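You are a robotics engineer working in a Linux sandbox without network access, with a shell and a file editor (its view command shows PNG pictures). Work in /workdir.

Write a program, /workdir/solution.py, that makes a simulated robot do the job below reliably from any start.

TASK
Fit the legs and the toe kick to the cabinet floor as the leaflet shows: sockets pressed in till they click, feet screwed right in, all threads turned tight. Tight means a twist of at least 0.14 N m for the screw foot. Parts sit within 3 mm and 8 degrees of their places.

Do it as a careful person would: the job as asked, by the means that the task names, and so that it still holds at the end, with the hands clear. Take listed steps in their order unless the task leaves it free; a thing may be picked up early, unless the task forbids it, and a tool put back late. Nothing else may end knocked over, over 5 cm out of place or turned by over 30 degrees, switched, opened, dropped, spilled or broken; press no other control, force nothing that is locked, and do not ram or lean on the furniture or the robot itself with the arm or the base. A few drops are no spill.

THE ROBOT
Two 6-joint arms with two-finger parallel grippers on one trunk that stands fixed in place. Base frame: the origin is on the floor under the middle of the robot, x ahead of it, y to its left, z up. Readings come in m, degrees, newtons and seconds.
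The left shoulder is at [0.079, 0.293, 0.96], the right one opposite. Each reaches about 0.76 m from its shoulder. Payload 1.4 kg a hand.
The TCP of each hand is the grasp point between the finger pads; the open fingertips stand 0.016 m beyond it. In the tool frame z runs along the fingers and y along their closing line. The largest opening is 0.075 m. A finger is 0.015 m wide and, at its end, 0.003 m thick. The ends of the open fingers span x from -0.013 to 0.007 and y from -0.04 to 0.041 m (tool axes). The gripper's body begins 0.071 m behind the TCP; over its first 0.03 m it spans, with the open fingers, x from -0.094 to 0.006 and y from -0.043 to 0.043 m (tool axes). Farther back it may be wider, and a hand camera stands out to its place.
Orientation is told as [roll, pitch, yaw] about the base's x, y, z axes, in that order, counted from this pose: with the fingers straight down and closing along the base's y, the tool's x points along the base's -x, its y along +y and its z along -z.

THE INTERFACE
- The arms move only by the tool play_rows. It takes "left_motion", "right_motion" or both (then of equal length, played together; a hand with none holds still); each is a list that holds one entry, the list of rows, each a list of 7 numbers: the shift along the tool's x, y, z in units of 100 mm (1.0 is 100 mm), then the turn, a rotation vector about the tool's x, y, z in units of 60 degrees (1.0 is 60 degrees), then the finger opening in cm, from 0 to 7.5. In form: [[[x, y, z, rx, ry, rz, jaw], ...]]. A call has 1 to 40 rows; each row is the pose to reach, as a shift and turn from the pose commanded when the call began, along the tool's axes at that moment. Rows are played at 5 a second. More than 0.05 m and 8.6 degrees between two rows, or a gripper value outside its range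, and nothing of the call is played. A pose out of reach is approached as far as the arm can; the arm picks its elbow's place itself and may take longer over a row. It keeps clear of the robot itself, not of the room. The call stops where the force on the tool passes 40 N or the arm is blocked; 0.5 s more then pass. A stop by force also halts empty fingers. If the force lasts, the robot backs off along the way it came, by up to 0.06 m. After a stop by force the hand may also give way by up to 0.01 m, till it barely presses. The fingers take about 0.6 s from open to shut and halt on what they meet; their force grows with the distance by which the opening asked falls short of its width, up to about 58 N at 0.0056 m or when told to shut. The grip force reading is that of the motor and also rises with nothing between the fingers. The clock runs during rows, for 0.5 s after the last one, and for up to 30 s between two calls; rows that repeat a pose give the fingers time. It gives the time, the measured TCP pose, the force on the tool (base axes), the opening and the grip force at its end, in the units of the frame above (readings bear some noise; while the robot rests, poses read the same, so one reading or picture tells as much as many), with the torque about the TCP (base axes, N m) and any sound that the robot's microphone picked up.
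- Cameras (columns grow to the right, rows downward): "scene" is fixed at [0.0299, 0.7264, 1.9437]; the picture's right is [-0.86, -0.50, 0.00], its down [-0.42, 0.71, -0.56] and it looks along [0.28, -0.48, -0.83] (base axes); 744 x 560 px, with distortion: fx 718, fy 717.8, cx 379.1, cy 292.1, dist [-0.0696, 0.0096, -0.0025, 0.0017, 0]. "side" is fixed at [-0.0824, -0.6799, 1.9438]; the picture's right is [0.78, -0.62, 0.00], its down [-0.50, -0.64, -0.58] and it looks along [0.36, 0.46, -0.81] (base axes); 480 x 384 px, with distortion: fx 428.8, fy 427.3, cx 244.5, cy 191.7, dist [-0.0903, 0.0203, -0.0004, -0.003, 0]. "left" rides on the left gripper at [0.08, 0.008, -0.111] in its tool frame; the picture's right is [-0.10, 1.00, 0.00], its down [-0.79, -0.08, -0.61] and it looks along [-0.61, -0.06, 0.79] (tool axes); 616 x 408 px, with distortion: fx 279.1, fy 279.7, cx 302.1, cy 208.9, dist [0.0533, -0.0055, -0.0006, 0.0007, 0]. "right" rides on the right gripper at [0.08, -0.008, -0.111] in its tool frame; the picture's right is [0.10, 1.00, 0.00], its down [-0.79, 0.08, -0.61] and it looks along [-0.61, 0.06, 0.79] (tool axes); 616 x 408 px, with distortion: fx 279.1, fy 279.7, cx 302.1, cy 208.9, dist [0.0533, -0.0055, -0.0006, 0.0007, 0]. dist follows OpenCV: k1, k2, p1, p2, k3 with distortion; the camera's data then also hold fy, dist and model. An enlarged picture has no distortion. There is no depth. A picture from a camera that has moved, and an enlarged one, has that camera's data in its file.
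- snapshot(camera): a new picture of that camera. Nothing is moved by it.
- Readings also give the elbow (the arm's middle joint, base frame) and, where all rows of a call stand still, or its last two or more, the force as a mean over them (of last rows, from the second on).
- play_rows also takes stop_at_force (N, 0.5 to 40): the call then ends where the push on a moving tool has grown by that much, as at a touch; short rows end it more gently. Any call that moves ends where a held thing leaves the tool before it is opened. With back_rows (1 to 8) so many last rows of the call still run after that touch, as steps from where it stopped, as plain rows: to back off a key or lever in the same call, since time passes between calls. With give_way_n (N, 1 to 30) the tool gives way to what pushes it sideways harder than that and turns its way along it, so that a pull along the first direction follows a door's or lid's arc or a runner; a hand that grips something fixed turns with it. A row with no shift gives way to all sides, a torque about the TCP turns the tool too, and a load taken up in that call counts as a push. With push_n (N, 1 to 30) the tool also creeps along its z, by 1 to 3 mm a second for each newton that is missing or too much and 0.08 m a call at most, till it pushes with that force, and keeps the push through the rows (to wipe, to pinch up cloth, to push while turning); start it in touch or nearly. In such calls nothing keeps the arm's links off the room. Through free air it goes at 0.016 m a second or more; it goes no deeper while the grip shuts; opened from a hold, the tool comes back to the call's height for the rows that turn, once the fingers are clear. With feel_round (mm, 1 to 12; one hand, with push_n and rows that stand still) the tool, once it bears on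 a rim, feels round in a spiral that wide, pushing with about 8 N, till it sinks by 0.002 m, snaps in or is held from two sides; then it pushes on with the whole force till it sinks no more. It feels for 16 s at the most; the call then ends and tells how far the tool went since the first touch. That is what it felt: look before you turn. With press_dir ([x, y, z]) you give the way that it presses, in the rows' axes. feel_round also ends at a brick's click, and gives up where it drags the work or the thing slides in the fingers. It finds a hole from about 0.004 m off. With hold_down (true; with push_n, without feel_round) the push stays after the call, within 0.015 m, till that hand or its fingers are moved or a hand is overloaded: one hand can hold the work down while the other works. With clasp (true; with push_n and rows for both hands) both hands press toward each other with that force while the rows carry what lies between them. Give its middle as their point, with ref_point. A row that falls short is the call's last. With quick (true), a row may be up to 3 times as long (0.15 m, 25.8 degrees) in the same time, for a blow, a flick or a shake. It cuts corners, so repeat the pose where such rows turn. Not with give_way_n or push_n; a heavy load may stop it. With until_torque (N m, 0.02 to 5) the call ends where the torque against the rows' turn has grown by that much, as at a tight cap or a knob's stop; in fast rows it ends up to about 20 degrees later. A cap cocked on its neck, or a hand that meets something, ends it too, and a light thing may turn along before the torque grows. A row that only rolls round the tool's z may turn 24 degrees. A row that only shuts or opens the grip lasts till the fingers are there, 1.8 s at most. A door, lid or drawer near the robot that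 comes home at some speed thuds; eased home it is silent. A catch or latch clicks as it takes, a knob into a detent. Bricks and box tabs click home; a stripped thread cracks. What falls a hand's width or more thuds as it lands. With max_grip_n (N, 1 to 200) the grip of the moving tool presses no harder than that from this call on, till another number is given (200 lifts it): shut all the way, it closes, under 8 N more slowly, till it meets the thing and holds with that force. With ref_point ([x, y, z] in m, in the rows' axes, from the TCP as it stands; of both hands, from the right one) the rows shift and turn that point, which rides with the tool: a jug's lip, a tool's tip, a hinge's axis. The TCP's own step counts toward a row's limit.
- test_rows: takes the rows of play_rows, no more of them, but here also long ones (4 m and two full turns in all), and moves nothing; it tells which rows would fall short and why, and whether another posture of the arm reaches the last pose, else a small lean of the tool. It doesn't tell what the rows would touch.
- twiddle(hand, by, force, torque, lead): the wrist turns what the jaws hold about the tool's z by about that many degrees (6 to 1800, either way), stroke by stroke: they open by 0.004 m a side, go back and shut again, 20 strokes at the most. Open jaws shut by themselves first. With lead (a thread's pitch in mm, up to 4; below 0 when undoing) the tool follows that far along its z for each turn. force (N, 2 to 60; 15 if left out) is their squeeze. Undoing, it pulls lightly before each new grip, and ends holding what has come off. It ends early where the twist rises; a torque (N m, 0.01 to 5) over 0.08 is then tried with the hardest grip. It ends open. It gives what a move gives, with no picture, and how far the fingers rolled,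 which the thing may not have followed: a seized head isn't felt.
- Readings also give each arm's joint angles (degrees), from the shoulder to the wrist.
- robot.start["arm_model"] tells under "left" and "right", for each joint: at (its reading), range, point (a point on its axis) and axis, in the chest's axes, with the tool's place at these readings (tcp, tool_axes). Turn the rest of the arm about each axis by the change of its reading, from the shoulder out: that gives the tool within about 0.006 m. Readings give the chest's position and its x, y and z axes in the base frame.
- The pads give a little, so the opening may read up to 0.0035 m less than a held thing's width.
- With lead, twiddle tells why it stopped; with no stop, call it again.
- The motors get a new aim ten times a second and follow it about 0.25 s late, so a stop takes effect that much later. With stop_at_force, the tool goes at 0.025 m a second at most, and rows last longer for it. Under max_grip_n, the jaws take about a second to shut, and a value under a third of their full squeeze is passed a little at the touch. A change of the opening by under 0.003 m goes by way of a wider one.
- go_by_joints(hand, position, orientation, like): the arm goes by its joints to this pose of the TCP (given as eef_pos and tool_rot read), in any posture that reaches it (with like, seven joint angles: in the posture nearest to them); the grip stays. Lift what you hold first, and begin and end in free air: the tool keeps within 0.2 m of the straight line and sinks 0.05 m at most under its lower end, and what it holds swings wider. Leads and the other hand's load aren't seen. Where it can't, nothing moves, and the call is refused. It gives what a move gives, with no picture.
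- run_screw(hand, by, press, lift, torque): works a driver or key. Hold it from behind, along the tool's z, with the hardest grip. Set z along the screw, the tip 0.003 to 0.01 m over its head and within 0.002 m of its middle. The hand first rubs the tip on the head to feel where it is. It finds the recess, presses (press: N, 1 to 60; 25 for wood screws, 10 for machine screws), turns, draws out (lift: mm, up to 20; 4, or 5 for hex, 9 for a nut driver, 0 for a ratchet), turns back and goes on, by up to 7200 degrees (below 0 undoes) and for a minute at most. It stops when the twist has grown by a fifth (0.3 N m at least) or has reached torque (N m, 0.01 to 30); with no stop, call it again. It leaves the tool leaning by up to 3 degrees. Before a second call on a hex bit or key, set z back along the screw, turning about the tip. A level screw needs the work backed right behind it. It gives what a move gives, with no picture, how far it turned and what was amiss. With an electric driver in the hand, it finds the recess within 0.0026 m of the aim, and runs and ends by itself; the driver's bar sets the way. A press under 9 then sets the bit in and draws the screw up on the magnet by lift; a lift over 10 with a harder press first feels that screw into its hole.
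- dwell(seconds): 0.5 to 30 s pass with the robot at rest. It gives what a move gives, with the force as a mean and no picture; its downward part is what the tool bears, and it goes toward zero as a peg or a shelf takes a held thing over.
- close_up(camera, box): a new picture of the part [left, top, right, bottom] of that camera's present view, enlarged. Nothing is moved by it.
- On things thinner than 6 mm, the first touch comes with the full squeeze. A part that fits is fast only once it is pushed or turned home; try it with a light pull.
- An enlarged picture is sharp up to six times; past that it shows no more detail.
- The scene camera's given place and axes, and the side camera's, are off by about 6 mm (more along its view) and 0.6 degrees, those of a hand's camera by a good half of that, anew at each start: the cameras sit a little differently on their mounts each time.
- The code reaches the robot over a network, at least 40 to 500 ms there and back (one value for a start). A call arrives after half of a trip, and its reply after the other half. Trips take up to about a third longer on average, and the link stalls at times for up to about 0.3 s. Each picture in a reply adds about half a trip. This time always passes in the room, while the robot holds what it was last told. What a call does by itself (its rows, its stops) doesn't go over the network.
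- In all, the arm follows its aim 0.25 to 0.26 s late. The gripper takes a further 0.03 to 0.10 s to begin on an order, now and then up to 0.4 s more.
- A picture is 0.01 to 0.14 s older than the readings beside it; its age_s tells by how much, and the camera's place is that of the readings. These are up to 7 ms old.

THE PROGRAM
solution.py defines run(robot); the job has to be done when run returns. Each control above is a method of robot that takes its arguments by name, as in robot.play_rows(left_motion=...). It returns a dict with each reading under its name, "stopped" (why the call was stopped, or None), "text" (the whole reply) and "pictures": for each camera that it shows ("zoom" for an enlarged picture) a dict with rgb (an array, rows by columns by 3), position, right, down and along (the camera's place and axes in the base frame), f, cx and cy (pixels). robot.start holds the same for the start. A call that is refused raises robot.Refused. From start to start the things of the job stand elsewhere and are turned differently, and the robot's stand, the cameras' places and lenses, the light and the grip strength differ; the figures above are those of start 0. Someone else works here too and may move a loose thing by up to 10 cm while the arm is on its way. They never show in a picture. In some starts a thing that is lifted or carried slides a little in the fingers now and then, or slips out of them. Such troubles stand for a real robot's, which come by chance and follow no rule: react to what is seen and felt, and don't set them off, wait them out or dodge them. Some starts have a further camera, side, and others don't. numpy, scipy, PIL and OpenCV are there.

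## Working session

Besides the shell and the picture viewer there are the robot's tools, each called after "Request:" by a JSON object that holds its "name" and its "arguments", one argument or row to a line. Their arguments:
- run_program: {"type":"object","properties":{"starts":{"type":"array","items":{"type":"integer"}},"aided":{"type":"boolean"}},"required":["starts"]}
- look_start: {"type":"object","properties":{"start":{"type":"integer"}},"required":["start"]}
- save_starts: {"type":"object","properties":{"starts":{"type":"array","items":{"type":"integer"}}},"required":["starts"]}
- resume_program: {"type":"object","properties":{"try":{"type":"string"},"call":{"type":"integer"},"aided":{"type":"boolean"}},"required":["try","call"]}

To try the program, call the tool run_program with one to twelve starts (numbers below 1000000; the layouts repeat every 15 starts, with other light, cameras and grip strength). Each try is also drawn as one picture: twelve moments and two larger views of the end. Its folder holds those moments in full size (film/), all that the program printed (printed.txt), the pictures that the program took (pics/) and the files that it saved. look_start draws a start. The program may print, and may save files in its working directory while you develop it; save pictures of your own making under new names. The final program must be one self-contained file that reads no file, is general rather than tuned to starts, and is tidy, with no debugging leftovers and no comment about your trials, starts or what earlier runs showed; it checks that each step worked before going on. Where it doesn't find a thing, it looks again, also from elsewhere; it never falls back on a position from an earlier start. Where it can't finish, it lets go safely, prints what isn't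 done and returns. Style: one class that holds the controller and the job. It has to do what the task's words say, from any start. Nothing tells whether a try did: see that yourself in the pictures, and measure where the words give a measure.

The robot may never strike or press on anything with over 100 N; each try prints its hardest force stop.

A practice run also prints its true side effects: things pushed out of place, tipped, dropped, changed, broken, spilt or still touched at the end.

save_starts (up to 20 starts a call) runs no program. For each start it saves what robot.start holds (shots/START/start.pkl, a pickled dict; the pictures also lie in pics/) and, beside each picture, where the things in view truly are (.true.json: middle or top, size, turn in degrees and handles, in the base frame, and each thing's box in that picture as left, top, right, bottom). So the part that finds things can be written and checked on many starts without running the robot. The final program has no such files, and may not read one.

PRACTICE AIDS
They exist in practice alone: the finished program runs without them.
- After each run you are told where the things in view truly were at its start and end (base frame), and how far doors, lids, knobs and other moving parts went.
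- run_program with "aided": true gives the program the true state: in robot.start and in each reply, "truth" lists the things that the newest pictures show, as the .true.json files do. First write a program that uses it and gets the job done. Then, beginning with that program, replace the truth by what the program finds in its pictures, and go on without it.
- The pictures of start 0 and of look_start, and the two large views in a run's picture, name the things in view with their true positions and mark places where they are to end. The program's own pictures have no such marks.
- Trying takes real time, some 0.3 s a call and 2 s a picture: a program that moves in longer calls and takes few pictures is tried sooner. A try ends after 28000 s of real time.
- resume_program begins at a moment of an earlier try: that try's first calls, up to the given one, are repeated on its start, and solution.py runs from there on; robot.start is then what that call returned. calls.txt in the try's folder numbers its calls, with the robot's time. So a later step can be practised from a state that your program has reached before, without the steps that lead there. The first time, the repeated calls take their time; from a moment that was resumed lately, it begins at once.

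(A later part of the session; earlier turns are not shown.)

Request:
{"name": "run_program", "arguments": {
  "starts": [2,4,10,13],
  "aided": true
}}

```text
start 2: the program ran to its end; ended at 502 s after 368 calls; force stops 5, the hardest at 40 N; side effects: none; picture: runs/015_start2/film.png
truly, at the start (base frame, m): leg tube middle [0.651, 0.087, 0.785], turned 50.0 degrees; leg tube middle [0.529, 0.349, 0.785], turned 47.0 degrees; leg tube middle [0.253, 0.206, 0.785], turned -112.0 degrees; leg tube middle [0.682, 0.164, 0.785], turned -117.0 degrees; toe kick clip middle [0.603, -0.398, 0.749], turned -136.0 degrees; toe kick clip middle [0.31, -0.559, 0.749], turned 91.0 degrees; toe kick middle [0.611, -0.134, 0.796], turned -100.0 degrees; leg socket middle [0.238, -0.392, 0.758], turned 20.0 degrees; screw foot middle [0.583, -0.512, 0.761], turned 40.0 degrees; leg socket middle [0.286, 0.134, 0.758], turned -112.0 degrees; screw foot middle [0.326, -0.385, 0.761], turned -137.0 degrees; leg socket middle [0.28, -0.475, 0.758], turned -90.0 degrees; screw foot middle [0.44, -0.556, 0.761], turned 76.0 degrees; leg socket middle [0.411, 0.355, 0.758], turned 67.0 degrees; screw foot middle [0.47, -0.475, 0.767], turned -90.0 degrees; holder block middle [0.425, 0.19, 0.752], turned -90.0 degrees
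truly, at the end (base frame, m): leg tube middle [0.324, -0.24, 0.81], turned 0.0 degrees; leg tube middle [0.323, 0.0, 0.81], turned 90.0 degrees; leg tube middle [0.473, 0.001, 0.811], turned -90.0 degrees; leg tube middle [0.474, -0.239, 0.811], turned -180.0 degrees; toe kick clip middle [0.605, -0.4, 0.749], turned -138.0 degrees; toe kick clip middle [0.315, 0.0, 0.795], turned -89.0 degrees; toe kick middle [0.611, -0.134, 0.796], turned -100.0 degrees; leg socket middle [0.324, -0.24, 0.767], turned 0.0 degrees; screw foot middle [0.583, -0.512, 0.761], turned 40.0 degrees; leg socket middle [0.473, 0.001, 0.768], turned -90.0 degrees; screw foot middle [0.326, -0.385, 0.761], turned -137.0 degrees; leg socket middle [0.474, -0.239, 0.768], turned -90.0 degrees; screw foot middle [0.44, -0.556, 0.761], turned 76.0 degrees; leg socket middle [0.323, 0.0, 0.767], turned -90.0 degrees; screw foot middle [0.47, -0.475, 0.767], turned -90.0 degrees; blue lead middle [0.309, 0.48, 0.743]
Setback: the right arm was stopped: right hand out of reach, approached as far as the arm can.
Setback: the right arm was stopped: right hand out of reach, approached as far as the arm can.
Setback: the clip isn't where it was seen.
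Setback: the right arm was stopped: stopped in row 9 (right hand): the force on the tool passed its limit at 40 N (the readings are from after the stop); the commanded pose is now the measured one.
Setback: the right arm was stopped: stopped in row 4 (right hand): the force on the tool passed its limit at 40 N (the readings are from after the stop); the commanded pose is now the measured one.
Setback: the right arm was stopped: stopped in row 4 (right hand): the force on the tool passed its limit at 40 N (the readings are from after the stop); the commanded pose is now the measured one.
While clearing the right hand: the right arm was stopped: stopped in row 4 (right hand): the force on the tool passed its limit at 40 N (the readings are from after the stop); the commanded pose is now the measured one.
While clearing the right hand: the right arm was stopped: stopped in row 4 (right hand): the force on the tool passed its limit at 40 N (the readings are from after the stop); the commanded pose is now the measured one.
Not done: 1 x clip, 4 x foot, 4 x screwing a foot tight, the toe kick.
t 502.0 real 939 cpu 40

start 4: the program ran to its end; ended at 779 s after 538 calls; force stops 0; side effects: none; picture: runs/015_start4/film.png
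truly, at the start (base frame, m): leg tube middle [0.441, 0.36, 0.785], turned 9.0 degrees; leg tube middle [0.716, 0.162, 0.785], turned 109.0 degrees; leg tube middle [0.447, 0.419, 0.785], turned -121.0 degrees; leg tube middle [0.528, 0.142, 0.785], turned 176.0 degrees; toe kick clip middle [0.747, -0.292, 0.749], turned -91.0 degrees; toe kick clip middle [0.529, -0.516, 0.749], turned 88.0 degrees; toe kick middle [0.679, -0.07, 0.796], turned -90.0 degrees; leg socket middle [0.362, -0.318, 0.758], turned 90.0 degrees; screw foot middle [0.413, -0.398, 0.76], turned -91.0 degrees; leg socket middle [0.357, 0.168, 0.758], turned -116.0 degrees; screw foot middle [0.686, -0.377, 0.761], turned -28.0 degrees; leg socket middle [0.404, -0.513, 0.758], turned 151.0 degrees; screw foot middle [0.622, -0.526, 0.761], turned -90.0 degrees; leg socket middle [0.356, 0.267, 0.758], turned -176.0 degrees; screw foot middle [0.352, -0.401, 0.761], turned -168.0 degrees; holder block middle [0.525, 0.24, 0.752], turned -90.0 degrees
truly, at the end (base frame, m): leg tube middle [0.566, -0.182, 0.816], turned -90.0 degrees; leg tube middle [0.423, -0.19, 0.811], turned 90.0 degrees; leg tube middle [0.423, 0.05, 0.81], turned 180.0 degrees; leg tube middle [0.574, 0.05, 0.811], turned -179.0 degrees; toe kick clip middle [0.415, 0.051, 0.795], turned -90.0 degrees; toe kick clip middle [0.415, -0.19, 0.795], turned -90.0 degrees; toe kick middle [0.679, -0.07, 0.796], turned -90.0 degrees; leg socket middle [0.424, -0.19, 0.768], turned 90.0 degrees; screw foot middle [0.413, -0.398, 0.76], turned -91.0 degrees; leg socket middle [0.574, 0.05, 0.768], turned -90.0 degrees; screw foot middle [0.686, -0.377, 0.761], turned -28.0 degrees; leg socket middle [0.571, -0.188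, 0.774], turned -179.0 degrees; screw foot middle [0.622, -0.526, 0.761], turned -90.0 degrees; leg socket middle [0.424, 0.05, 0.767], turned 180.0 degrees; screw foot middle [0.56, -0.175, 0.862], turned -138.0 degrees; blue lead middle [0.409, 0.53, 0.743]
Setback: the right arm was stopped: stopped in row 12 (right hand): the held thing left the tool; the commanded pose is now the measured one.
Setback: the right arm was stopped: stopped in row 12 (right hand): the held thing left the tool; the commanded pose is now the measured one.
Setback: the right arm was stopped: stopped in row 12 (right hand): the held thing left the tool; the commanded pose is now the measured one.
Setback: the right arm was stopped: stopped in row 12 (right hand): the held thing left the tool; the commanded pose is now the measured one.
Setback: the right arm was stopped: stopped in row 12 (right hand): the held thing left the tool; the commanded pose is now the measured one.
Setback: the right arm was stopped: stopped in row 11 (right hand): the held thing left the tool; the commanded pose is now the measured one.
Not done: 3 x foot, 4 x screwing a foot tight, the toe kick.
t 779.0 real 1597 cpu 93

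start 10: the program ran to its end; ended at 742 s after 446 calls; force stops 0; side effects: none; picture: runs/015_start10/film.png
truly, at the start (base frame, m): leg tube middle [0.351, 0.421, 0.785], turned 176.0 degrees; leg tube middle [0.467, 0.415, 0.785], turned 122.0 degrees; leg tube middle [0.492, 0.197, 0.785], turned 89.0 degrees; leg tube middle [0.552, 0.202, 0.785], turned 56.0 degrees; toe kick clip middle [0.515, -0.288, 0.749], turned -140.0 degrees; toe kick clip middle [0.612, -0.203, 0.749], turned -40.0 degrees; toe kick middle [0.534, -0.036, 0.796], turned -94.0 degrees; leg socket middle [0.235, -0.253, 0.758], turned -120.0 degrees; screw foot middle [0.198, -0.467, 0.761], turned 79.0 degrees; leg socket middle [0.233, 0.237, 0.758], turned 149.0 degrees; screw foot middle [0.386, -0.463, 0.761], turned -74.0 degrees; leg socket middle [0.228, -0.382, 0.758], turned 31.0 degrees; screw foot middle [0.542, -0.443, 0.761], turned 176.0 degrees; leg socket middle [0.227, 0.388, 0.758], turned 96.0 degrees; screw foot middle [0.667, -0.319, 0.761], turned -72.0 degrees; holder block middle [0.375, -0.33, 0.752], turned -90.0 degrees
truly, at the end (base frame, m): leg tube middle [0.272, 0.1, 0.81], turned 90.0 degrees; leg tube middle [0.273, -0.14, 0.81], turned 0.0 degrees; leg tube middle [0.422, 0.1, 0.811], turned 89.0 degrees; leg tube middle [0.419, -0.136, 0.813], turned 1.0 degrees; toe kick clip middle [0.264, -0.139, 0.795], turned -90.0 degrees; toe kick clip middle [0.264, 0.1, 0.795], turned -90.0 degrees; toe kick middle [0.534, -0.036, 0.796], turned -94.0 degrees; leg socket middle [0.422, -0.139, 0.77], turned 0.0 degrees; screw foot middle [0.198, -0.467, 0.761], turned 79.0 degrees; leg socket middle [0.422, 0.1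, 0.768], turned 90.0 degrees; screw foot middle [0.416, -0.134, 0.86], turned -45.0 degrees; leg socket middle [0.272, 0.1, 0.767], turned 90.0 degrees; screw foot middle [0.542, -0.443, 0.761], turned 176.0 degrees; leg socket middle [0.273, -0.14, 0.767], turned 0.0 degrees; screw foot middle [0.667, -0.319, 0.761], turned -72.0 degrees; blue lead middle [0.258, 0.58, 0.743]
Setback: the socket isn't where it was seen.
Setback: the right arm was stopped: stopped in row 15 (right hand): the held thing left the tool; the commanded pose is now the measured one.
Setback: the right arm was stopped: stopped in row 15 (right hand): the held thing left the tool; the commanded pose is now the measured one.
Setback: the right arm was stopped: stopped in row 10 (right hand): the held thing left the tool; the commanded pose is now the measured one.
Setback: the right arm was stopped: stopped in row 15 (right hand): the held thing left the tool; the commanded pose is now the measured one.
Setback: the right arm was stopped: stopped in row 10 (right hand): the held thing left the tool; the commanded pose is now the measured one.
Not done: 3 x foot, 4 x screwing a foot tight, the toe kick.
t 741.6 real 1377 cpu 92

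start 13: the program ran to its end; ended at 698 s after 400 calls; force stops 0; side effects: none; picture: runs/015_start13/film.png
truly, at the start (base frame, m): leg tube middle [0.514, 0.388, 0.785], turned -121.0 degrees; leg tube middle [0.554, 0.221, 0.785], turned 66.0 degrees; leg tube middle [0.661, 0.299, 0.785], turned -172.0 degrees; leg tube middle [0.424, 0.152, 0.775], turned -180.0 degrees; toe kick clip middle [0.653, -0.074, 0.749], turned 74.0 degrees; toe kick clip middle [0.649, -0.239, 0.749], turned 84.0 degrees; toe kick middle [0.579, -0.02, 0.796], turned -90.0 degrees; leg socket middle [0.289, -0.277, 0.758], turned 150.0 degrees; screw foot middle [0.388, -0.475, 0.761], turned -20.0 degrees; leg socket middle [0.247, 0.235, 0.758], turned -74.0 degrees; screw foot middle [0.312, -0.473, 0.761], turned 2.0 degrees; leg socket middle [0.287, -0.383, 0.758], turned 16.0 degrees; screw foot middle [0.654, 0.026, 0.761], turned -88.0 degrees; leg socket middle [0.367, 0.441, 0.758], turned 23.0 degrees; screw foot middle [0.653, -0.345, 0.761], turned 26.0 degrees; holder block middle [0.393, 0.295, 0.752], turned -90.0 degrees
truly, at the end (base frame, m): leg tube middle [0.473, 0.1, 0.811], turned -89.0 degrees; leg tube middle [0.323, -0.14, 0.81], turned -1.0 degrees; leg tube middle [0.474, -0.14, 0.811], turned -179.0 degrees; leg tube middle [0.323, 0.1, 0.811], turned 178.0 degrees; toe kick clip middle [0.653, -0.074, 0.749], turned 74.0 degrees; toe kick clip middle [0.649, -0.239, 0.749], turned 84.0 degrees; toe kick middle [0.579, -0.02, 0.796], turned -90.0 degrees; leg socket middle [0.473, -0.14, 0.768], turned -180.0 degrees; screw foot middle [0.388, -0.475, 0.761], turned -20.0 degrees; leg socket middle [0.323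, -0.14, 0.767], turned -90.0 degrees; screw foot middle [0.312, -0.473, 0.761], turned 2.0 degrees; leg socket middle [0.323, 0.1, 0.768], turned 90.0 degrees; screw foot middle [0.654, 0.026, 0.761], turned -88.0 degrees; leg socket middle [0.473, 0.1, 0.768], turned 0.0 degrees; screw foot middle [0.653, -0.345, 0.761], turned 26.0 degrees; blue lead middle [0.309, 0.58, 0.743]
Setback: the clip isn't where it was seen.
Setback: the clip isn't where it was seen.
Setback: the clip isn't where it was seen.
Setback: the clip isn't where it was seen.
Setback: no clip is to be seen.
Setback: the clip isn't where it was seen.
Not done: 2 x clip, 4 x foot, 4 x screwing a foot tight, the toe kick.
t 698.1 real 1186 cpu 97
```

```bash
cd /workdir; ls runs/015_start10; head -8 runs/015_start10/calls.txt | cut -c1-200; for n in 2 4 10 13; do echo "== $n"; grep -E "STEP|TROUBLE|RESULT feel|CALIB" runs/015_start$n/log.txt | cut -c1-150 | awk '{printf "%s | ", ($3=="STEP"? $2" "$6 : $3=="RESULT" ? $5 : $3=="CALIB" ? $4" "$5 : "TROUBLE")} END {print ""}'; done; grep -n "STEP 4 x foot" runs/015_start10/log.txt | head -2
```

```text
calls.txt
film
film.png
fits.pkl
log.txt
pics
printed.txt
solution.py
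start.pkl
states.pkl
views.pkl
1 2.9 s play_rows
2 3.8 s go_by_joints
3 6.8 s play_rows
4 7.7 s go_by_joints
5 7.9 s snapshot
6 8.3 s snapshot
7 8.7 s close_up
8 9.0 s close_up
== 2
left 7 | TROUBLE | TROUBLE | 68.3 socket | False | False | True | 179.2 socket | True | 212.6 socket | True | 240.3 socket | True | 275.3 tube | True | 306.0 tube | True | 334.1 tube | True | 363.2 tube | False | True | 435.9 clip | True | 477.1 clip | TROUBLE | TROUBLE | TROUBLE | TROUBLE | TROUBLE | TROUBLE | 
== 4
left 7 | right 7 | 56.4 socket | True | 116.7 socket | True | 156.4 socket | True | 181.7 socket | True | 217.9 tube | True | 245.5 tube | False | True | 315.2 tube | True | 382.0 tube | True | 408.8 clip | True | 447.9 clip | 478.6 clip | True | 517.4 foot | True | 550.2 foot | TROUBLE | 654.3 foot | TROUBLE | 679.0 foot | TROUBLE | 705.0 foot | TROUBLE | 731.4 foot | TROUBLE | 756.4 foot | TROUBLE | 
== 10
left 7 | right 7 | 64.7 socket | TROUBLE | 111.4 socket | True | 174.2 socket | True | 212.0 socket | True | 241.3 socket | True | 283.8 tube | True | 313.8 tube | True | 343.9 tube | True | 376.2 tube | True | 416.1 clip | True | 459.1 clip | True | 493.1 foot | True | 525.0 foot | TROUBLE | 630.3 foot | TROUBLE | 659.0 foot | TROUBLE | 686.6 foot | TROUBLE | 715.5 foot | TROUBLE | 
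== 13
left 6 | right 7 | 69.9 socket | 125.0 socket | True | 162.8 socket | True | 199.7 socket | True | 236.2 socket | True | 284.6 tube | True | 339.7 tube | True | 379.8 tube | True | 417.1 tube | True | 455.9 clip | TROUBLE | 478.5 clip | TROUBLE | 550.8 clip | TROUBLE | 609.6 clip | TROUBLE | 668.5 clip | TROUBLE | 673.5 clip | TROUBLE | 
421:#295 493.1 STEP 4 x foot real 884 cpu 79
```

```bash
cd /workdir && awk '/STEP 4 x foot/{p=1} p' runs/015_start10/log.txt | head -64 | sed 's/  */ /g; s/\[ /[/g' | cut -c1-230
```

```text
#295 493.1 STEP 4 x foot real 884 cpu 79
#296 500.1 r travel<go_over 20 tcp [35.5 -441. 84.3] off [0. 0.3 2. -0.4 0.1 -0.2] F [-3.2 1.5 0.8] T [-0.03 0.02 0.04] gap 72.6 0.0
#297 500.1 view80 right
#297 500.1 fit55 refit<look_closely FOOT v[80] moved [5.7 -2.3 3.4 -0.1 0.1 0.7] at [41.3 -443.5 0.7 -0.2 -0.2 0.7] score 0.90 n 186
#298 501.7 r travel<go_over 2 tcp [39.6 -441.8 82.8] off [-1.1 1.6 -2.9 -0.1 0.8 -0.3] F [1.1 -0.8 -0.2] T [-0.01 0.03 -0.02] gap 72.6 0.0
#298 501.7 GRASP right foot [41. -443. 33.] pitch 5 joints [-25. 39. 100. 38. -3. -25.]
#299 502.8 r move<close_on 2 tcp [42.9 -444.5 77.2] off [2.2 -1.1 5. -0. -0.6 0.3] F [-3.5 0.8 1.3] T [-0.04 0.05 0. ] gap 72.6 0.0
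#300 504.5 r move<close_on 5 tcp [42.6 -445. 44.3] off [1.9 -1.6 3.6 -0.1 -0.7 0.3] F [0.4 0.2 0.4] T [-0.03 0.04 0.01] gap 72.6 0.1
#301 505.4 r settle<close_on 1 tcp [41.2 -443.9 41. ] off [0.4 -0.4 0.3 -0. -0.3 -0.1] F [-0.3 -0.2 1.6] T [0.05 0.02 0.03] gap 72.6 0.1
#302 507.1 r set_gap<close_on 1 tcp [40.9 -443.9 40.9] off [0.2 -0.4 0.2 0.1 -0.2 -0.1] F [-0.1 0. 0.4] T [-0.02 0.04 -0.01] gap 52.2 57.9
#303 508.8 r move<fetch 5 load [37.6 -441.1 38.3] off [-3. 1.7 -7.2 0.5 0.7 -0. ] F [-0.3 -1.2 -1.2] T [0.01 -0.01 0.02] gap 52.2 57.7
#304 508.8 view81 right
#304 508.8 fit56 regard_load<fetch FOOT v[81] moved [-0.9 -0.8 1.5 -0.2 0.4 -0. ] at [36.8 -442. 39.8 0. 1. 0.6] score 0.87 n 174
#305 512.8 r travel<take_aim 14 load [74.8 -119.5 139.2] off [-0.1 0.3 -1.3 0.1 0.3 -0.1] F [1.1 0.1 0.1] T [0. 0.04 0.01] gap 52.2 58.0
#306 512.8 view82 right
#306 512.8 fit57 regard_load<take_aim FOOT v[82] moved [-0.1 -0.1 0.1 -0.2 0. 0. ] at [74.4 -119.6 139.2 0. 0.2 29.9] score 0.84 n 174
#306 512.8 fit58 take_aim<deliver TUBE v[82] moved [0.2 1.3 0. -0.8 0.9 0. ] at [74.7 -119.7 24.5 -0.8 0.9 0.1] score 0.88 n 94
#307 514.7 r tap<feel_in 4 load [75.4 -114. 123.8] off [2.2 -1. 3.3 0.2 -0.1 -0.2] F [-2.9 -0.6 0.7] T [0.01 0.09 0. ] gap 52.2 58.1
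#308 516.1 r tap<feel_in 3 load [73.2 -114.5 114.1] off [1.5 -0.3 12.1 0.5 -0.7 -0.1] F [2.9 0.8 6.7] T [0. 0.11 0.01] gap 52.2 57.9
#308 516.1 tap tap [0.1 -1.2 -1.4]
#309 517.6 r tap<feel_in 4 load [74.6 -116.2 119.3] off [-1.6 2.2 1.8 0. -0.2 0.1] F [-1.6 -1.3 -0.4] T [0. 0.09 0.01] gap 52.2 57.6
#310 518.9 r tap<feel_in 3 load [75.7 -119.2 110.9] off [1.3 0.2 6.8 0.1 -0.6 -0. ] F [-2.6 0. 4.1] T [-0.06 0.05 0. ] gap 52.2 58.1
#310 518.9 tap tap [-0.4 -0.7 -4.6]
#311 520.1 r push_home<feel_in 2 load [75.8 -119.4 111.1] off [1.1 0.5 5.1 0. -0.2 -0. ] F [0.1 0.8 2.1] T [-0.03 0.01 -0.01] gap 52.2 57.6
#312 521.2 r bear<push_home 2 load [75.5 -119.4 110.9] off [1.8 1. 11.8 0.3 -0.8 -0. ] F [-0.2 0.8 3.7] T [-0.06 0.04 -0.01] gap 52.2 57.6
#312 521.2 RESULT push_home True
#312 521.2 RESULT feel_in True
#313 522.1 r release<leave_on_leg 1 load [75.7 -119.2 111.2] off [0. 0.7 0.4 0.1 0.1 -0. ] F [5.7 1.8 2. ] T [-0.16 0.02 0.03] gap 52.2 58.1
#314 523.3 r set_gap<release 1 tcp [76.2 -118.8 146.8] off [-0.8 -0. -1.2 -0.1 0.2 0. ] F [0.9 1.1 -0.1] T [0.02 0.02 0.05] gap 72.0 0.1
#315 525.0 r move<release 5 tcp [77.7 -119.4 185.6] off [0.7 -0.6 -7.5 -0.2 0.5 -0.1] F [0.4 0.5 -1. ] T [0.01 0.01 -0.02] gap 72.0 0.0
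#316 525.0 view83 right
#316 525.0 fit59 leave_on_leg<deliver FOOT v[83] moved [0.9 0.7 -1.8 -0.2 0.4 0.6] at [76.4 -118.6 109.2 -0.1 0.4 30.6] score 0.85 n 186
#316 525.0 STEP 3 x foot real 938 cpu 82
#317 527.0 r travel<screw 4 tcp [75.5 -116.9 180. ] off [-1. 1.7 -1. 0.4 -0.1 0.6] F [-1.8 -0.3 -1.1] T [0.03 0. 0.01] gap 74.9 0.1
#318 527.0 view84 right
#318 527.0 fit60 see_foot<screw FOOT v[84] moved [-0.2 -0.2 12.9 -0.1 0.2 0. ] at [76.3 -118.9 108.9 -0.1 0.2 0. ] score 0.88 n 184
#318 527.0 fit61 see_foot<screw FOOT v[84] moved [-0.2 -0.3 5.5 -0.2 0.3 0. ] at [76.2 -119. 109. -0.2 0.3 0. ] score 0.88 n 184
#318 527.0 fit62 see_foot<screw FOOT v[84] moved [-0.3 -0.4 -1.9 -0.2 0.3 0. ] at [76.1 -119. 109.1 -0.2 0.3 0. ] score 0.88 n 184
#319 529.0 r screw<next_step 4 tcp [77.1 -119.2 152.5] off [0.8 -0.3 3.4 0.1 -0.1 -0.1] F [0.4 -0.7 -0.1] T [-0.01 0.04 -0.01] gap 74.9 0.1
#320 531.6 r screw<next_step 9 tcp [75.8 -121.4 145.2] off [-0.5 -2.5 -3.9 -0.6 0.8 -0.8] F [-0.5 0.4 -0.2] T [0.01 -0.03 -0.01] gap 74.9 0.0
#321 533.9 r set_gap<grip_foot 1 tcp [76.6 -121.2 145.8] off [0.3 -2.4 -3.3 -0.5 0.5 -0.5] F [1.4 1.1 -0.3] T [0.03 -0.01 0.03] gap 52.8 10.4
#322 537.6 r screw<next_step 15 tcp [76.7 -118.1 143.8] off [0.4 0.8 -1.9 -0.2 0.7 0.2] F [1.1 -0.3 0.4] T [0.05 0. 0.04] gap 52.8 10.5
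#323 538.5 r screw<next_step 1 tcp [76.5 -118.2 143. ] off [-0.4 0.5 -0.6 -0.2 0.4 0.2] F [-6. -1.9 -0.5] T [-0.03 -0.03 0.02] gap 52.8 10.5
#324 539.7 r set_gap<screw 1 tcp [77.3 -118.7 143.3] off [0.5 -0.1 -0.4 -0.1 0.2 0.1] F [0.6 -0.2 -0.5] T [0. -0.01 0.02] gap 74.9 0.1
#325 543.4 r screw<next_step 15 tcp [77. -121.1 144.4] off [0.7 -2.3 -2.2 -0.7 0.7 -0.8] F [1.2 1.2 -0.5] T [0.02 0.02 0.01] gap 74.9 0.0
#326 546.2 r set_gap<grip_foot 1 tcp [76.9 -121.2 143.9] off [0.6 -2.4 -2.8 -0.7 0.8 -0.7] F [0.7 0.4 0.1] T [-0.05 -0.03 -0.04] gap 52.8 16.0
#327 549.9 r screw<next_step 15 tcp [76.2 -117.6 141.5] off [-0.2 1.2 -1.6 -0.2 0.5 0.5] F [1.1 1.3 0.7] T [0.02 -0.02 -0.02] gap 52.8 15.4
#328 550.8 r screw<next_step 1 tcp [75.8 -117.7 141. ] off [-0.5 0.5 -0.3 -0.1 0.3 0.1] F [-2.4 -0.6 0.9] T [0.04 -0.06 0.03] gap 52.8 16.3
#329 552.0 r set_gap<screw 1 tcp [76.3 -117.6 141.2] off [-0.1 0.6 -0.1 -0.1 0.1 0.1] F [-0.4 1.2 0.2] T [0. 0.01 0.02] gap 74.6 0.1
#330 555.7 r screw<next_step 15 tcp [77.6 -121.3 140.7] off [1.3 -2.4 -3.4 -0.6 0.5 -0.7] F [2.2 1.4 0.3] T [-0.06 0.04 -0.06] gap 74.6 0.1
#331 558.2 r set_gap<grip_foot 1 tcp [76.9 -121.9 141.2] off [0.6 -3. -2.9 -0.7 0.6 -0.6] F [1.5 -0.4 0.4] T [-0.01 0.01 0. ] gap 52.8 12.3
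#332 562.0 r screw<next_step 15 tcp [76.3 -116.9 139.1] off [-0.1 1.9 -1.5 -0.3 0.5 0.4] F [0.3 0.1 0.5] T [-0.01 -0.04 0.07] gap 52.5 11.9
#333 562.9 r screw<next_step 1 tcp [75.8 -116.6 138.4] off [-0.6 0.9 -0.5 -0.1 0.4 0.1] F [-5.3 -1.7 0. ] T [0.03 -0.09 0.09] gap 52.5 12.7
#334 564.0 r set_gap<screw 1 tcp [76.6 -116.8 138.5] off [0.2 0.7 -0.5 -0.2 0.2 -0.1] F [0.2 0.5 -0.2] T [0.04 0.03 0.04] gap 74.6 0.1
#335 567.8 r screw<next_step 15 tcp [77.5 -121.1 138.9] off [1.1 -2.3 -2.7 -0.6 0.5 -0.8] F [1. 1.1 0. ] T [-0.01 0.01 -0.01] gap 74.6 0.1
#336 570.3 r set_gap<grip_foot 1 tcp [76.8 -121. 140.5] off [0.5 -2.1 -1.1 -0.6 0.3 -0.6] F [1.3 0.5 1.4] T [-0.01 0.06 0.01] gap 52.5 15.1
#337 574.1 r screw<next_step 15 tcp [75.5 -117.9 138.3] off [-0.9 1. 0.2 -0.2 0.6 0.4] F [0.3 1.2 2. ] T [-0.02 0.01 0.09] gap 52.5 14.5
#338 575.0 r screw<next_step 1 tcp [75.1 -118. 137.9] off [-0.5 0.4 -0.2 -0.1 0.3 0.1] F [-1.2 0.3 0.4] T [-0.02 0.01 0. ] gap 52.5 15.1
#339 576.1 r set_gap<screw 1 tcp [76.2 -118.1 138.1] off [0.6 0.3 -0.1 -0.2 0.3 -0.1] F [2. 1. 0.4] T [-0.01 0.03 0.07] gap 74.6 0.1
#340 579.9 r screw<next_step 15 tcp [76.7 -121.4 136.1] off [0.4 -2.5 -3. -0.7 0.7 -0.7] F [1.5 -0.1 0.6] T [0.01 -0.03 -0.04] gap 74.6 0.0
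#341 582.2 r set_gap<grip_foot 1 tcp [76.6 -121.6 136.1] off [0.2 -2.7 -3. -0.7 0.8 -0.6] F [0.9 0.5 -0.6] T [-0.03 0.02 -0.02] gap 52.8 12.5
#342 586.1 r screw<next_step 15 tcp [75. -117.3 133.6] off [-1.3 1.6 -2. -0.2 0.5 0.5] F [-5.8 -0.6 0.3] T [-0.02 -0.11 -0.04] gap 52.8 12.9
#343 587.0 r screw<next_step 1 tcp [75.3 -117.3 133.6] off [0.1 0.4 0.2 -0.1 -0.1 0. ] F [-2. -1.2 0.9] T [-0.01 -0.02 0.06] gap 52.8 12.9
#344 588.1 r set_gap<screw 1 tcp [75.5 -117.4 132.5] off [0.3 0.4 -1. -0.1 0.1 0. ] F [-2.4 -1.1 -0.5] T [0. 0. 0.02] gap 74.9 0.0
```

```bash
cd /workdir && cat > tools/lg.sh <<'E'
#!/bin/bash
# lg.sh run from to [grep]: compact log lines by call number
awk -v a=$2 -v b=$3 '{n=substr($1,2)+0} n>=a && n<=b' /workdir/runs/$1*/log.txt | grep -vE "^#[0-9]+ [0-9.]+ +view" | grep -E "${4:-.}" | sed 's/  */ /g; s/\[ /[/g; s/\. / /g; s/\.\]/]/g; s/-0 /0 /g; s/the commanded pose is now the measured one//; s/<next_step//' | cut -c1-${W:-215}
E
chmod +x tools/lg.sh; tools/lg.sh 015_start10 345 362; echo; tools/lg.sh 015_start10 0 295 "RESULT push|bear<push|leave_on_leg<.*SOCKET|GRASP.*socket" | head -42
```

```text
#345 591.9 r screw 15 tcp [76.9 -122.4 134.3] off [0.5 -3.5 -2.3 -0.6 0.5 -0.8] F [2.4 1.6 0.7] T [-0.02 -0.03 0 ] gap 74.9 0.1
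#346 594.2 r set_gap<grip_foot 1 tcp [76.2 -122.4 135.6] off [-0.1 -3.5 -1 -0.6 0.4 -0.7] F [-1 -0.7 -0.4] T [-0.04 -0.01 -0.03] gap 52.8 12.2
#347 597.9 r screw 15 tcp [76 -117 133.7] off [-0.3 1.9 -1.3 -0.3 0.5 1.1] F [1 1.6 -0.2] T [0.05 -0.01 0.19] gap 52.8 11.9
#348 598.8 r screw 1 tcp [75.7 -117.1 133 ] off [-0.4 0.5 -0.5 -0.2 0.4 0.4] F [-1.8 -0.4 -0.8] T [0.03 -0.1 0.1 ] gap 52.8 11.6
#349 600.0 r set_gap<screw 1 tcp [75.6 -117.4 132.9] off [-0.5 0.2 -0.6 -0.3 0.4 0.1] F [-1.5 -0.8 0.1] T [0.03 0 0.02] gap 74.9 0.1
#350 602.3 r screw 8 tcp [78.2 -120.5 135.3] off [1.9 -1.6 -0.7 -0.1 0 -0.8] F [-4.9 -2.2 0 ] T [-0.03 0.05 0 ] gap 74.9 0.0
#351 603.9 r set_gap<grip_foot 1 tcp [77.8 -120.4 135.3] off [1.5 -1.5 -0.7 -0.2 0.2 -0.7] F [-2 -0.7 0 ] T [0 -0.02 -0.01] gap 52.2 58.3
#352 605.0 r tighten<screw 2 tcp [77.9 -119.9 135.4] off [1.6 -1 0.4 -0.4 -0.2 0.6] F [1.6 -0.8 0.5] T [-0.04 0.02 0.14] gap 52.2 58.1
#353 606.2 r tighten<screw 2 tcp [77.5 -119.6 135.4] off [1.2 -0.7 0.4 -0.4 -0.3 1 ] F [1.3 0.8 1.4] T [-0.09 0.03 0.2 ] gap 52.2 57.7
#354 607.4 r tighten<screw 2 tcp [77.2 -119.9 134.8] off [0.8 -1.1 -0.2 -0.6 -0.1 1.1] F [-6.9 -2.9 -0.7] T [-0.07 -0.09 0.15] gap 52.2 58.4
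#355 608.5 r tighten<screw 2 tcp [77.4 -119.7 134.7] off [1.1 -0.8 -0.3 -0.6 -0.1 1.4] F [-1 0.5 1 ] T [-0.08 -0.02 0.23] gap 52.2 57.9
#356 609.7 r tighten<screw 2 tcp [77.5 -119.8 134.4] off [1.2 -0.9 -0.6 -0.6 0 1.6] F [-6.1 -2.5 0 ] T [-0.04 -0.05 0.26] gap 52.2 58.3
#357 610.8 r tighten<screw 2 tcp [77.9 -119.6 135 ] off [1.6 -0.7 0 -0.6 -0.2 1.5] F [3.8 0.6 1.3] T [-0.12 0.01 0.26] gap 52.2 58.0
#358 611.7 r tighten<screw 1 tcp [77.8 -120.5 135.2] off [-0.3 -0.3 0.1 -0.2 0.2 0.4] F [-1.9 -0.1 -0.1] T [0.01 0 0.1 ] gap 52.2 58.2
#359 612.8 r set_gap<tighten 1 tcp [79 -120.6 134.5] off [0.9 -0.4 -0.5 -0.2 0.1 0.1] F [5.8 3 0.1] T [-0.05 0.04 -0.04] gap 74.9 0.0
#359 612.8 RESULT tighten False
#360 615.4 r screw 9 tcp [77 -121.8 133.9] off [0.7 -2.9 -2.1 -0.9 0.5 -0.9] F [0.9 0.1 0.2] T [-0.02 0.05 0.01] gap 74.9 0.0
#361 617.7 r set_gap<grip_foot 1 tcp [76.1 -121.9 134.1] off [-0.3 -3 -1.9 -0.7 0.5 -0.6] F [1.9 -0.4 0.3] T [-0.06 0.04 -0.02] gap 52.5 16.2
#362 621.2 r screw 15 tcp [88.1 -131.6 133.2] off [-0.5 0.5 -0.1 0 0.1 0 ] F [6.2 1.1 1.1] T [-0.01 0.07 0.01] gap 33.0 0.0 !! stopped in row 15 (right hand): the held thing left the tool;  {}
#362 621.2 TROUBLE in next_step RuntimeError('the right arm was stopped: stopped in row 15 (right hand): the held thing left the tool; ') ['next_step:2035', 'next_step:1940', 'screw:1734', 'follow:1074']

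#69 147.8 GRASP left socket [-117 313 22] pitch 4 joints [-6 8 150 19 0 17]
#83 167.3 l bear<push_home 2 load [73.3 120.1 14 ] off [10.6 -2.9 22.5 -0.4 -2.4 -0.2] F [0.8 0.9 8.3] T [-0.03 0.05 -0.04] gap 40.0 57.9
#84 168.4 l bear<push_home 2 load [72.8 120.1 9.4] off [18.9 -5.7 32.7 -0.6 -4.7 -0.2] F [0 2.3 12.6] T [0.07 0.01 0.02] gap 40.0 57.4
#85 169.6 l bear<push_home 2 load [72.5 120.1 7.9] off [26.7 -8 43.2 -0.8 -6.7 -0.2] F [2.6 -1.3 17 ] T [0.15 0.26 -0.01] gap 40.0 57.9 !! None {'heard': 'snap'}
#85 169.6 RESULT push_home True
#89 174.2 fit6 leave_on_leg<deliver SOCKET v[41] moved [2 -1.2 1 -0.4 -0.4 0 ] at [74.4 118.9 10 -0.4 -0.4 -0.2] score 0.83 n 219
#93 184.6 GRASP right socket [-112 -234 22] pitch 0 joints [6 12 146 23 -1 36]
#107 205.9 r bear<push_home 2 load [73.9 -119.7 14.2] off [10.2 0.5 21.4 -0.7 -2.6 0.2] F [0.1 0.9 9.3] T [-0.07 0.02 -0.04] gap 39.7 57.7
#108 207.1 r bear<push_home 2 load [74 -120 12.1] off [18.4 0.7 33.2 -1.1 -4.5 0.2] F [2.8 2.8 14.3] T [-0.09 -0.08 -0.11] gap 39.7 58.4
#109 208.2 r bear<push_home 2 load [73.5 -119.7 7.5] off [24.9 1.5 39.9 -1.2 -6 0.3] F [-0.4 0 17.3] T [-0.23 0.19 -0.11] gap 39.7 58.1 !! None {'heard': 'snap'}
#109 208.2 RESULT push_home True
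#113 212.0 fit11 leave_on_leg<deliver SOCKET v[45] moved [0.7 -0.6 0.8 -0.3 -0.3 -0.2] at [74.2 -120.3 9.8 0.4 -0.5 -180 ] score 0.93 n 219
#116 217.2 GRASP right socket [-120 -364 24] pitch 0 joints [-17 11 147 23 -1 -48]
#128 235.9 r bear<push_home 2 load [-77.5 120.4 12.8] off [4.2 6 24.8 1.5 -1.7 0.2] F [-2.7 -6.2 8.7] T [0.02 -0.03 0.02] gap 39.7 58.4
#129 237.0 r bear<push_home 2 load [-77.8 120.4 8 ] off [7.8 11.1 37.7 2.8 -2.8 0.2] F [-0.4 1.2 12.1] T [-0.06 0.03 0.05] gap 39.7 57.3 !! None {'heard': 'snap'}
#129 237.0 RESULT push_home True
#133 241.3 fit16 leave_on_leg<deliver SOCKET v[49] moved [0.7 0 1.1 0.2 -0.4 -0.1] at [-77.1 120.4 10.1 -0.2 -0.5 90.2] score 0.93 n 219
#137 251.6 GRASP left socket [-121 411 23] pitch 5 joints [24 11 147 20 0 17]
#154 277.5 l bear<push_home 2 load [-77.5 -120.6 12.9] off [4.9 -7.7 28.6 -2 -1.6 0 ] F [-1.7 2.6 7.8] T [-0.08 0.01 -0.03] gap 39.7 57.9
#155 278.6 l bear<push_home 2 load [-77.6 -120.3 11.3] off [9.4 -14.4 47.5 -3.9 -3 -0.1] F [0.5 -1.5 14.5] T [-0.04 0.02 0.01] gap 39.7 58.4
#156 279.8 l bear<push_home 2 load [-77.9 -120 6.7] off [13.8 -21.4 59.5 -5.4 -4.1 -0.1] F [0.5 -1.5 17.1] T [0.17 0.22 0.06] gap 39.7 57.7 !! None {'heard': 'snap'}
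#156 279.8 RESULT push_home True
#160 283.8 fit21 leave_on_leg<deliver SOCKET v[53] moved [0.8 -0.1 3 0.8 0 0 ] at [-77.1 -120.2 12 0.6 0.6 -90.1] score 0.80 n 219
#177 310.0 l bear<push_home 2 load [74.3 121.2 24.8] off [9.8 -5.2 13.9 -1 -2 0.1] F [-0.5 1.1 7 ] T [0.01 0.01 -0.01] gap 32.6 58.0
#177 310.0 RESULT push_home True
#197 340.0 l bear<push_home 2 load [74.4 -120.5 24.7] off [8.7 -11.1 24.2 -3.4 -2.5 -0.2] F [2.6 -1.8 5.5] T [0.14 0.06 0.02] gap 33.0 58.2
#197 340.0 RESULT push_home True
#218 372.5 l bear<push_home 2 load [-76.9 121.2 25 ] off [7.1 -7.2 9.6 -1.5 -1.5 -0.1] F [0.6 -0.1 8.4] T [0.13 0.09 0.03] gap 32.6 58.5
#218 372.5 RESULT push_home True
#242 411.9 l bear<push_home 2 load [-77.6 -120.3 25.7] off [3.4 -10 18.4 -2.5 -1.1 -0.3] F [-0.1 0.1 4.2] T [-0.04 0.02 -0.05] gap 32.6 58.1
#242 411.9 RESULT push_home True
#267 453.6 r bear<push_home 2 load [-75.2 -120.1 46.5] off [0.8 0.7 7.6 -0.2 0.1 0.1] F [-0.7 0.4 5.9] T [0.09 -0.04 -0.01] gap 41.6 57.9
#267 453.6 RESULT push_home True
#289 487.5 r bear<push_home 2 load [-76.2 118.5 46.1] off [6.3 8.5 15 2 -1.6 0 ] F [-0.4 -0.7 4.5] T [0 -0.04 0 ] gap 40.6 58.0
#289 487.5 RESULT push_home True
```

View /workdir/runs/015_start10/film.png

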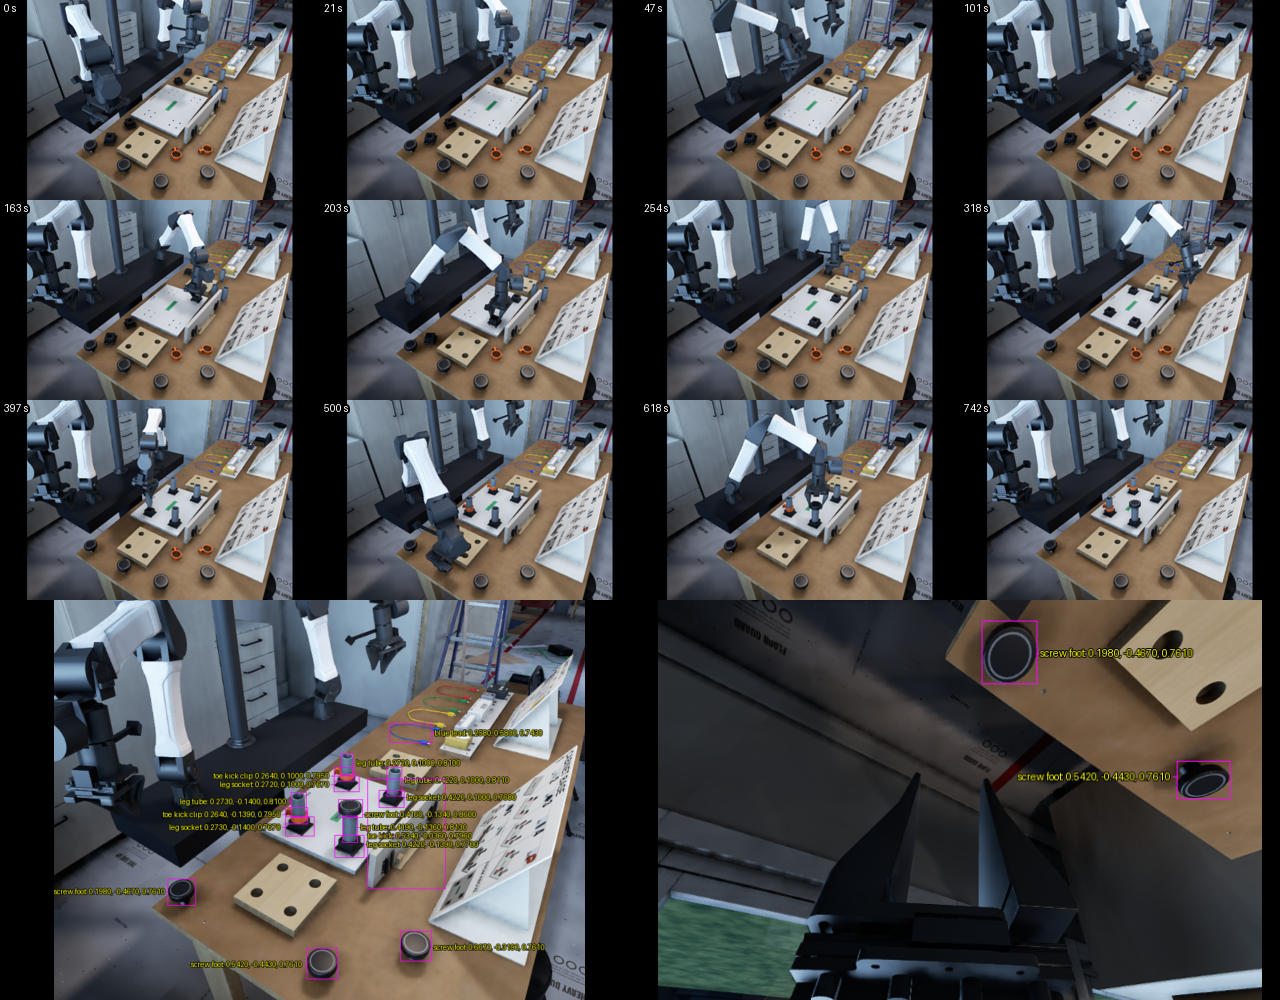

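```bash
cd /workdir && grep -n "RESULT tighten" runs/015_start{4,10}/log.txt; W=170 tools/lg.sh 015_start4 360 420 "r screw 1[0-9]|tighten|TROUBLE|see_foot" | head -24; echo; W=250 tools/lg.sh 015_start2 0 45 "TROUBLE|!!|CALIB|SURVEY" ; tools/lg.sh 015_start2 14 24
```

```text
runs/015_start10/log.txt:500:#359 612.8 RESULT tighten False
#390 552.2 fit68 see_foot<screw FOOT v[80] moved [0 0 2 -0.3 0 0 ] at [78.6 -119.4 98 -0.3 0 0 ] score 0.27 n 186
#390 552.2 fit69 see_foot<screw FOOT v[80] moved [1.5 0.6 8 -0.1 -0.1 0 ] at [80.1 -118.8 111.5 -0.1 -0.1 0 ] score 0.86 n 190
#390 552.2 fit70 see_foot<screw FOOT v[80] moved [1.3 0.5 0.6 -0.1 0 0 ] at [79.9 -118.9 111.6 -0.1 0 0 ] score 0.86 n 190

#24 29.4 CALIB left 7 zeros [-0.04 -0.23 -0.44 2.7 -0.71 0.85] stand [16.2 10.8 -7.3 0.9 -0.5 -0.1] mount [-0.1 1.1 8.5 -0.2 0 0 ]
#32 45.6 r travel<calibrate 7 tcp [-139.9 -72.1 174.2] off [0.1 0.1 0.2 0 0 0.1] F [1.3 1.6 1.6] T [-0.02 0.02 -0.01] gap 75.0 0.0 !! right hand out of reach, approached as far as the arm can {}
#32 45.6 TROUBLE in prepare RuntimeError('the right arm was stopped: right hand out of reach, approached as far as the arm can') ['prepare:1911', 'calibrate:2040', 'calibrate:1236', 'travel:1102', 'follow:1074']
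#42 61.7 r travel<calibrate 7 tcp [-140.7 -73.4 172.5] off [0.3 -0.4 -0.1 0.1 -0.1 -0.1] F [0 0.6 0.8] T [-0.05 0.05 0.01] gap 75.0 0.2 !! right hand out of reach, approached as far as the arm can {}
#42 61.7 TROUBLE in prepare RuntimeError('the right arm was stopped: right hand out of reach, approached as far as the arm can') ['prepare:1911', 'calibrate:2040', 'calibrate:1236', 'travel:1102', 'follow:1074']
#15 19.6 l travel<calibrate 8 tcp [-24 128.2 187.4] off [-0.8 0.3 -2.6 0.6 0.1 -0.5] F [1.5 -0.8 0 ] T [0.02 -0.02 0.03] gap 75.0 0.1
#17 21.9 l travel<calibrate 7 tcp [-102.6 123.8 168.1] off [0.8 1.7 -1.9 0.1 0.5 -0.1] F [1.6 -1.1 0.5] T [0.01 0.04 0.01] gap 75.0 0.1
#19 24.1 l travel<calibrate 7 tcp [-122.6 44.9 190.9] off [-0.2 1 0.9 -0.2 -0.1 -0.3] F [-0.9 3.1 -1.7] T [-0.04 -0.02 0.01] gap 75.0 0.0
#21 26.6 l travel<calibrate 8 tcp [-84.1 34.7 171.1] off [-1.2 -1.3 1.1 -0.1 -0.3 -0.4] F [-4.6 5.7 -1.6] T [0.01 -0.1 -0.04] gap 75.0 0.0
#23 29.4 l travel<calibrate 10 tcp [-38 32.9 152.3] off [-2.1 -1.8 2.3 -0.2 0.1 0.3] F [-0.5 0.3 0 ] T [-0.01 0.03 0 ] gap 75.0 0.1
#24 29.4 CALIB left 7 zeros [-0.04 -0.23 -0.44 2.7 -0.71 0.85] stand [16.2 10.8 -7.3 0.9 -0.5 -0.1] mount [-0.1 1.1 8.5 -0.2 0 0 ]
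```

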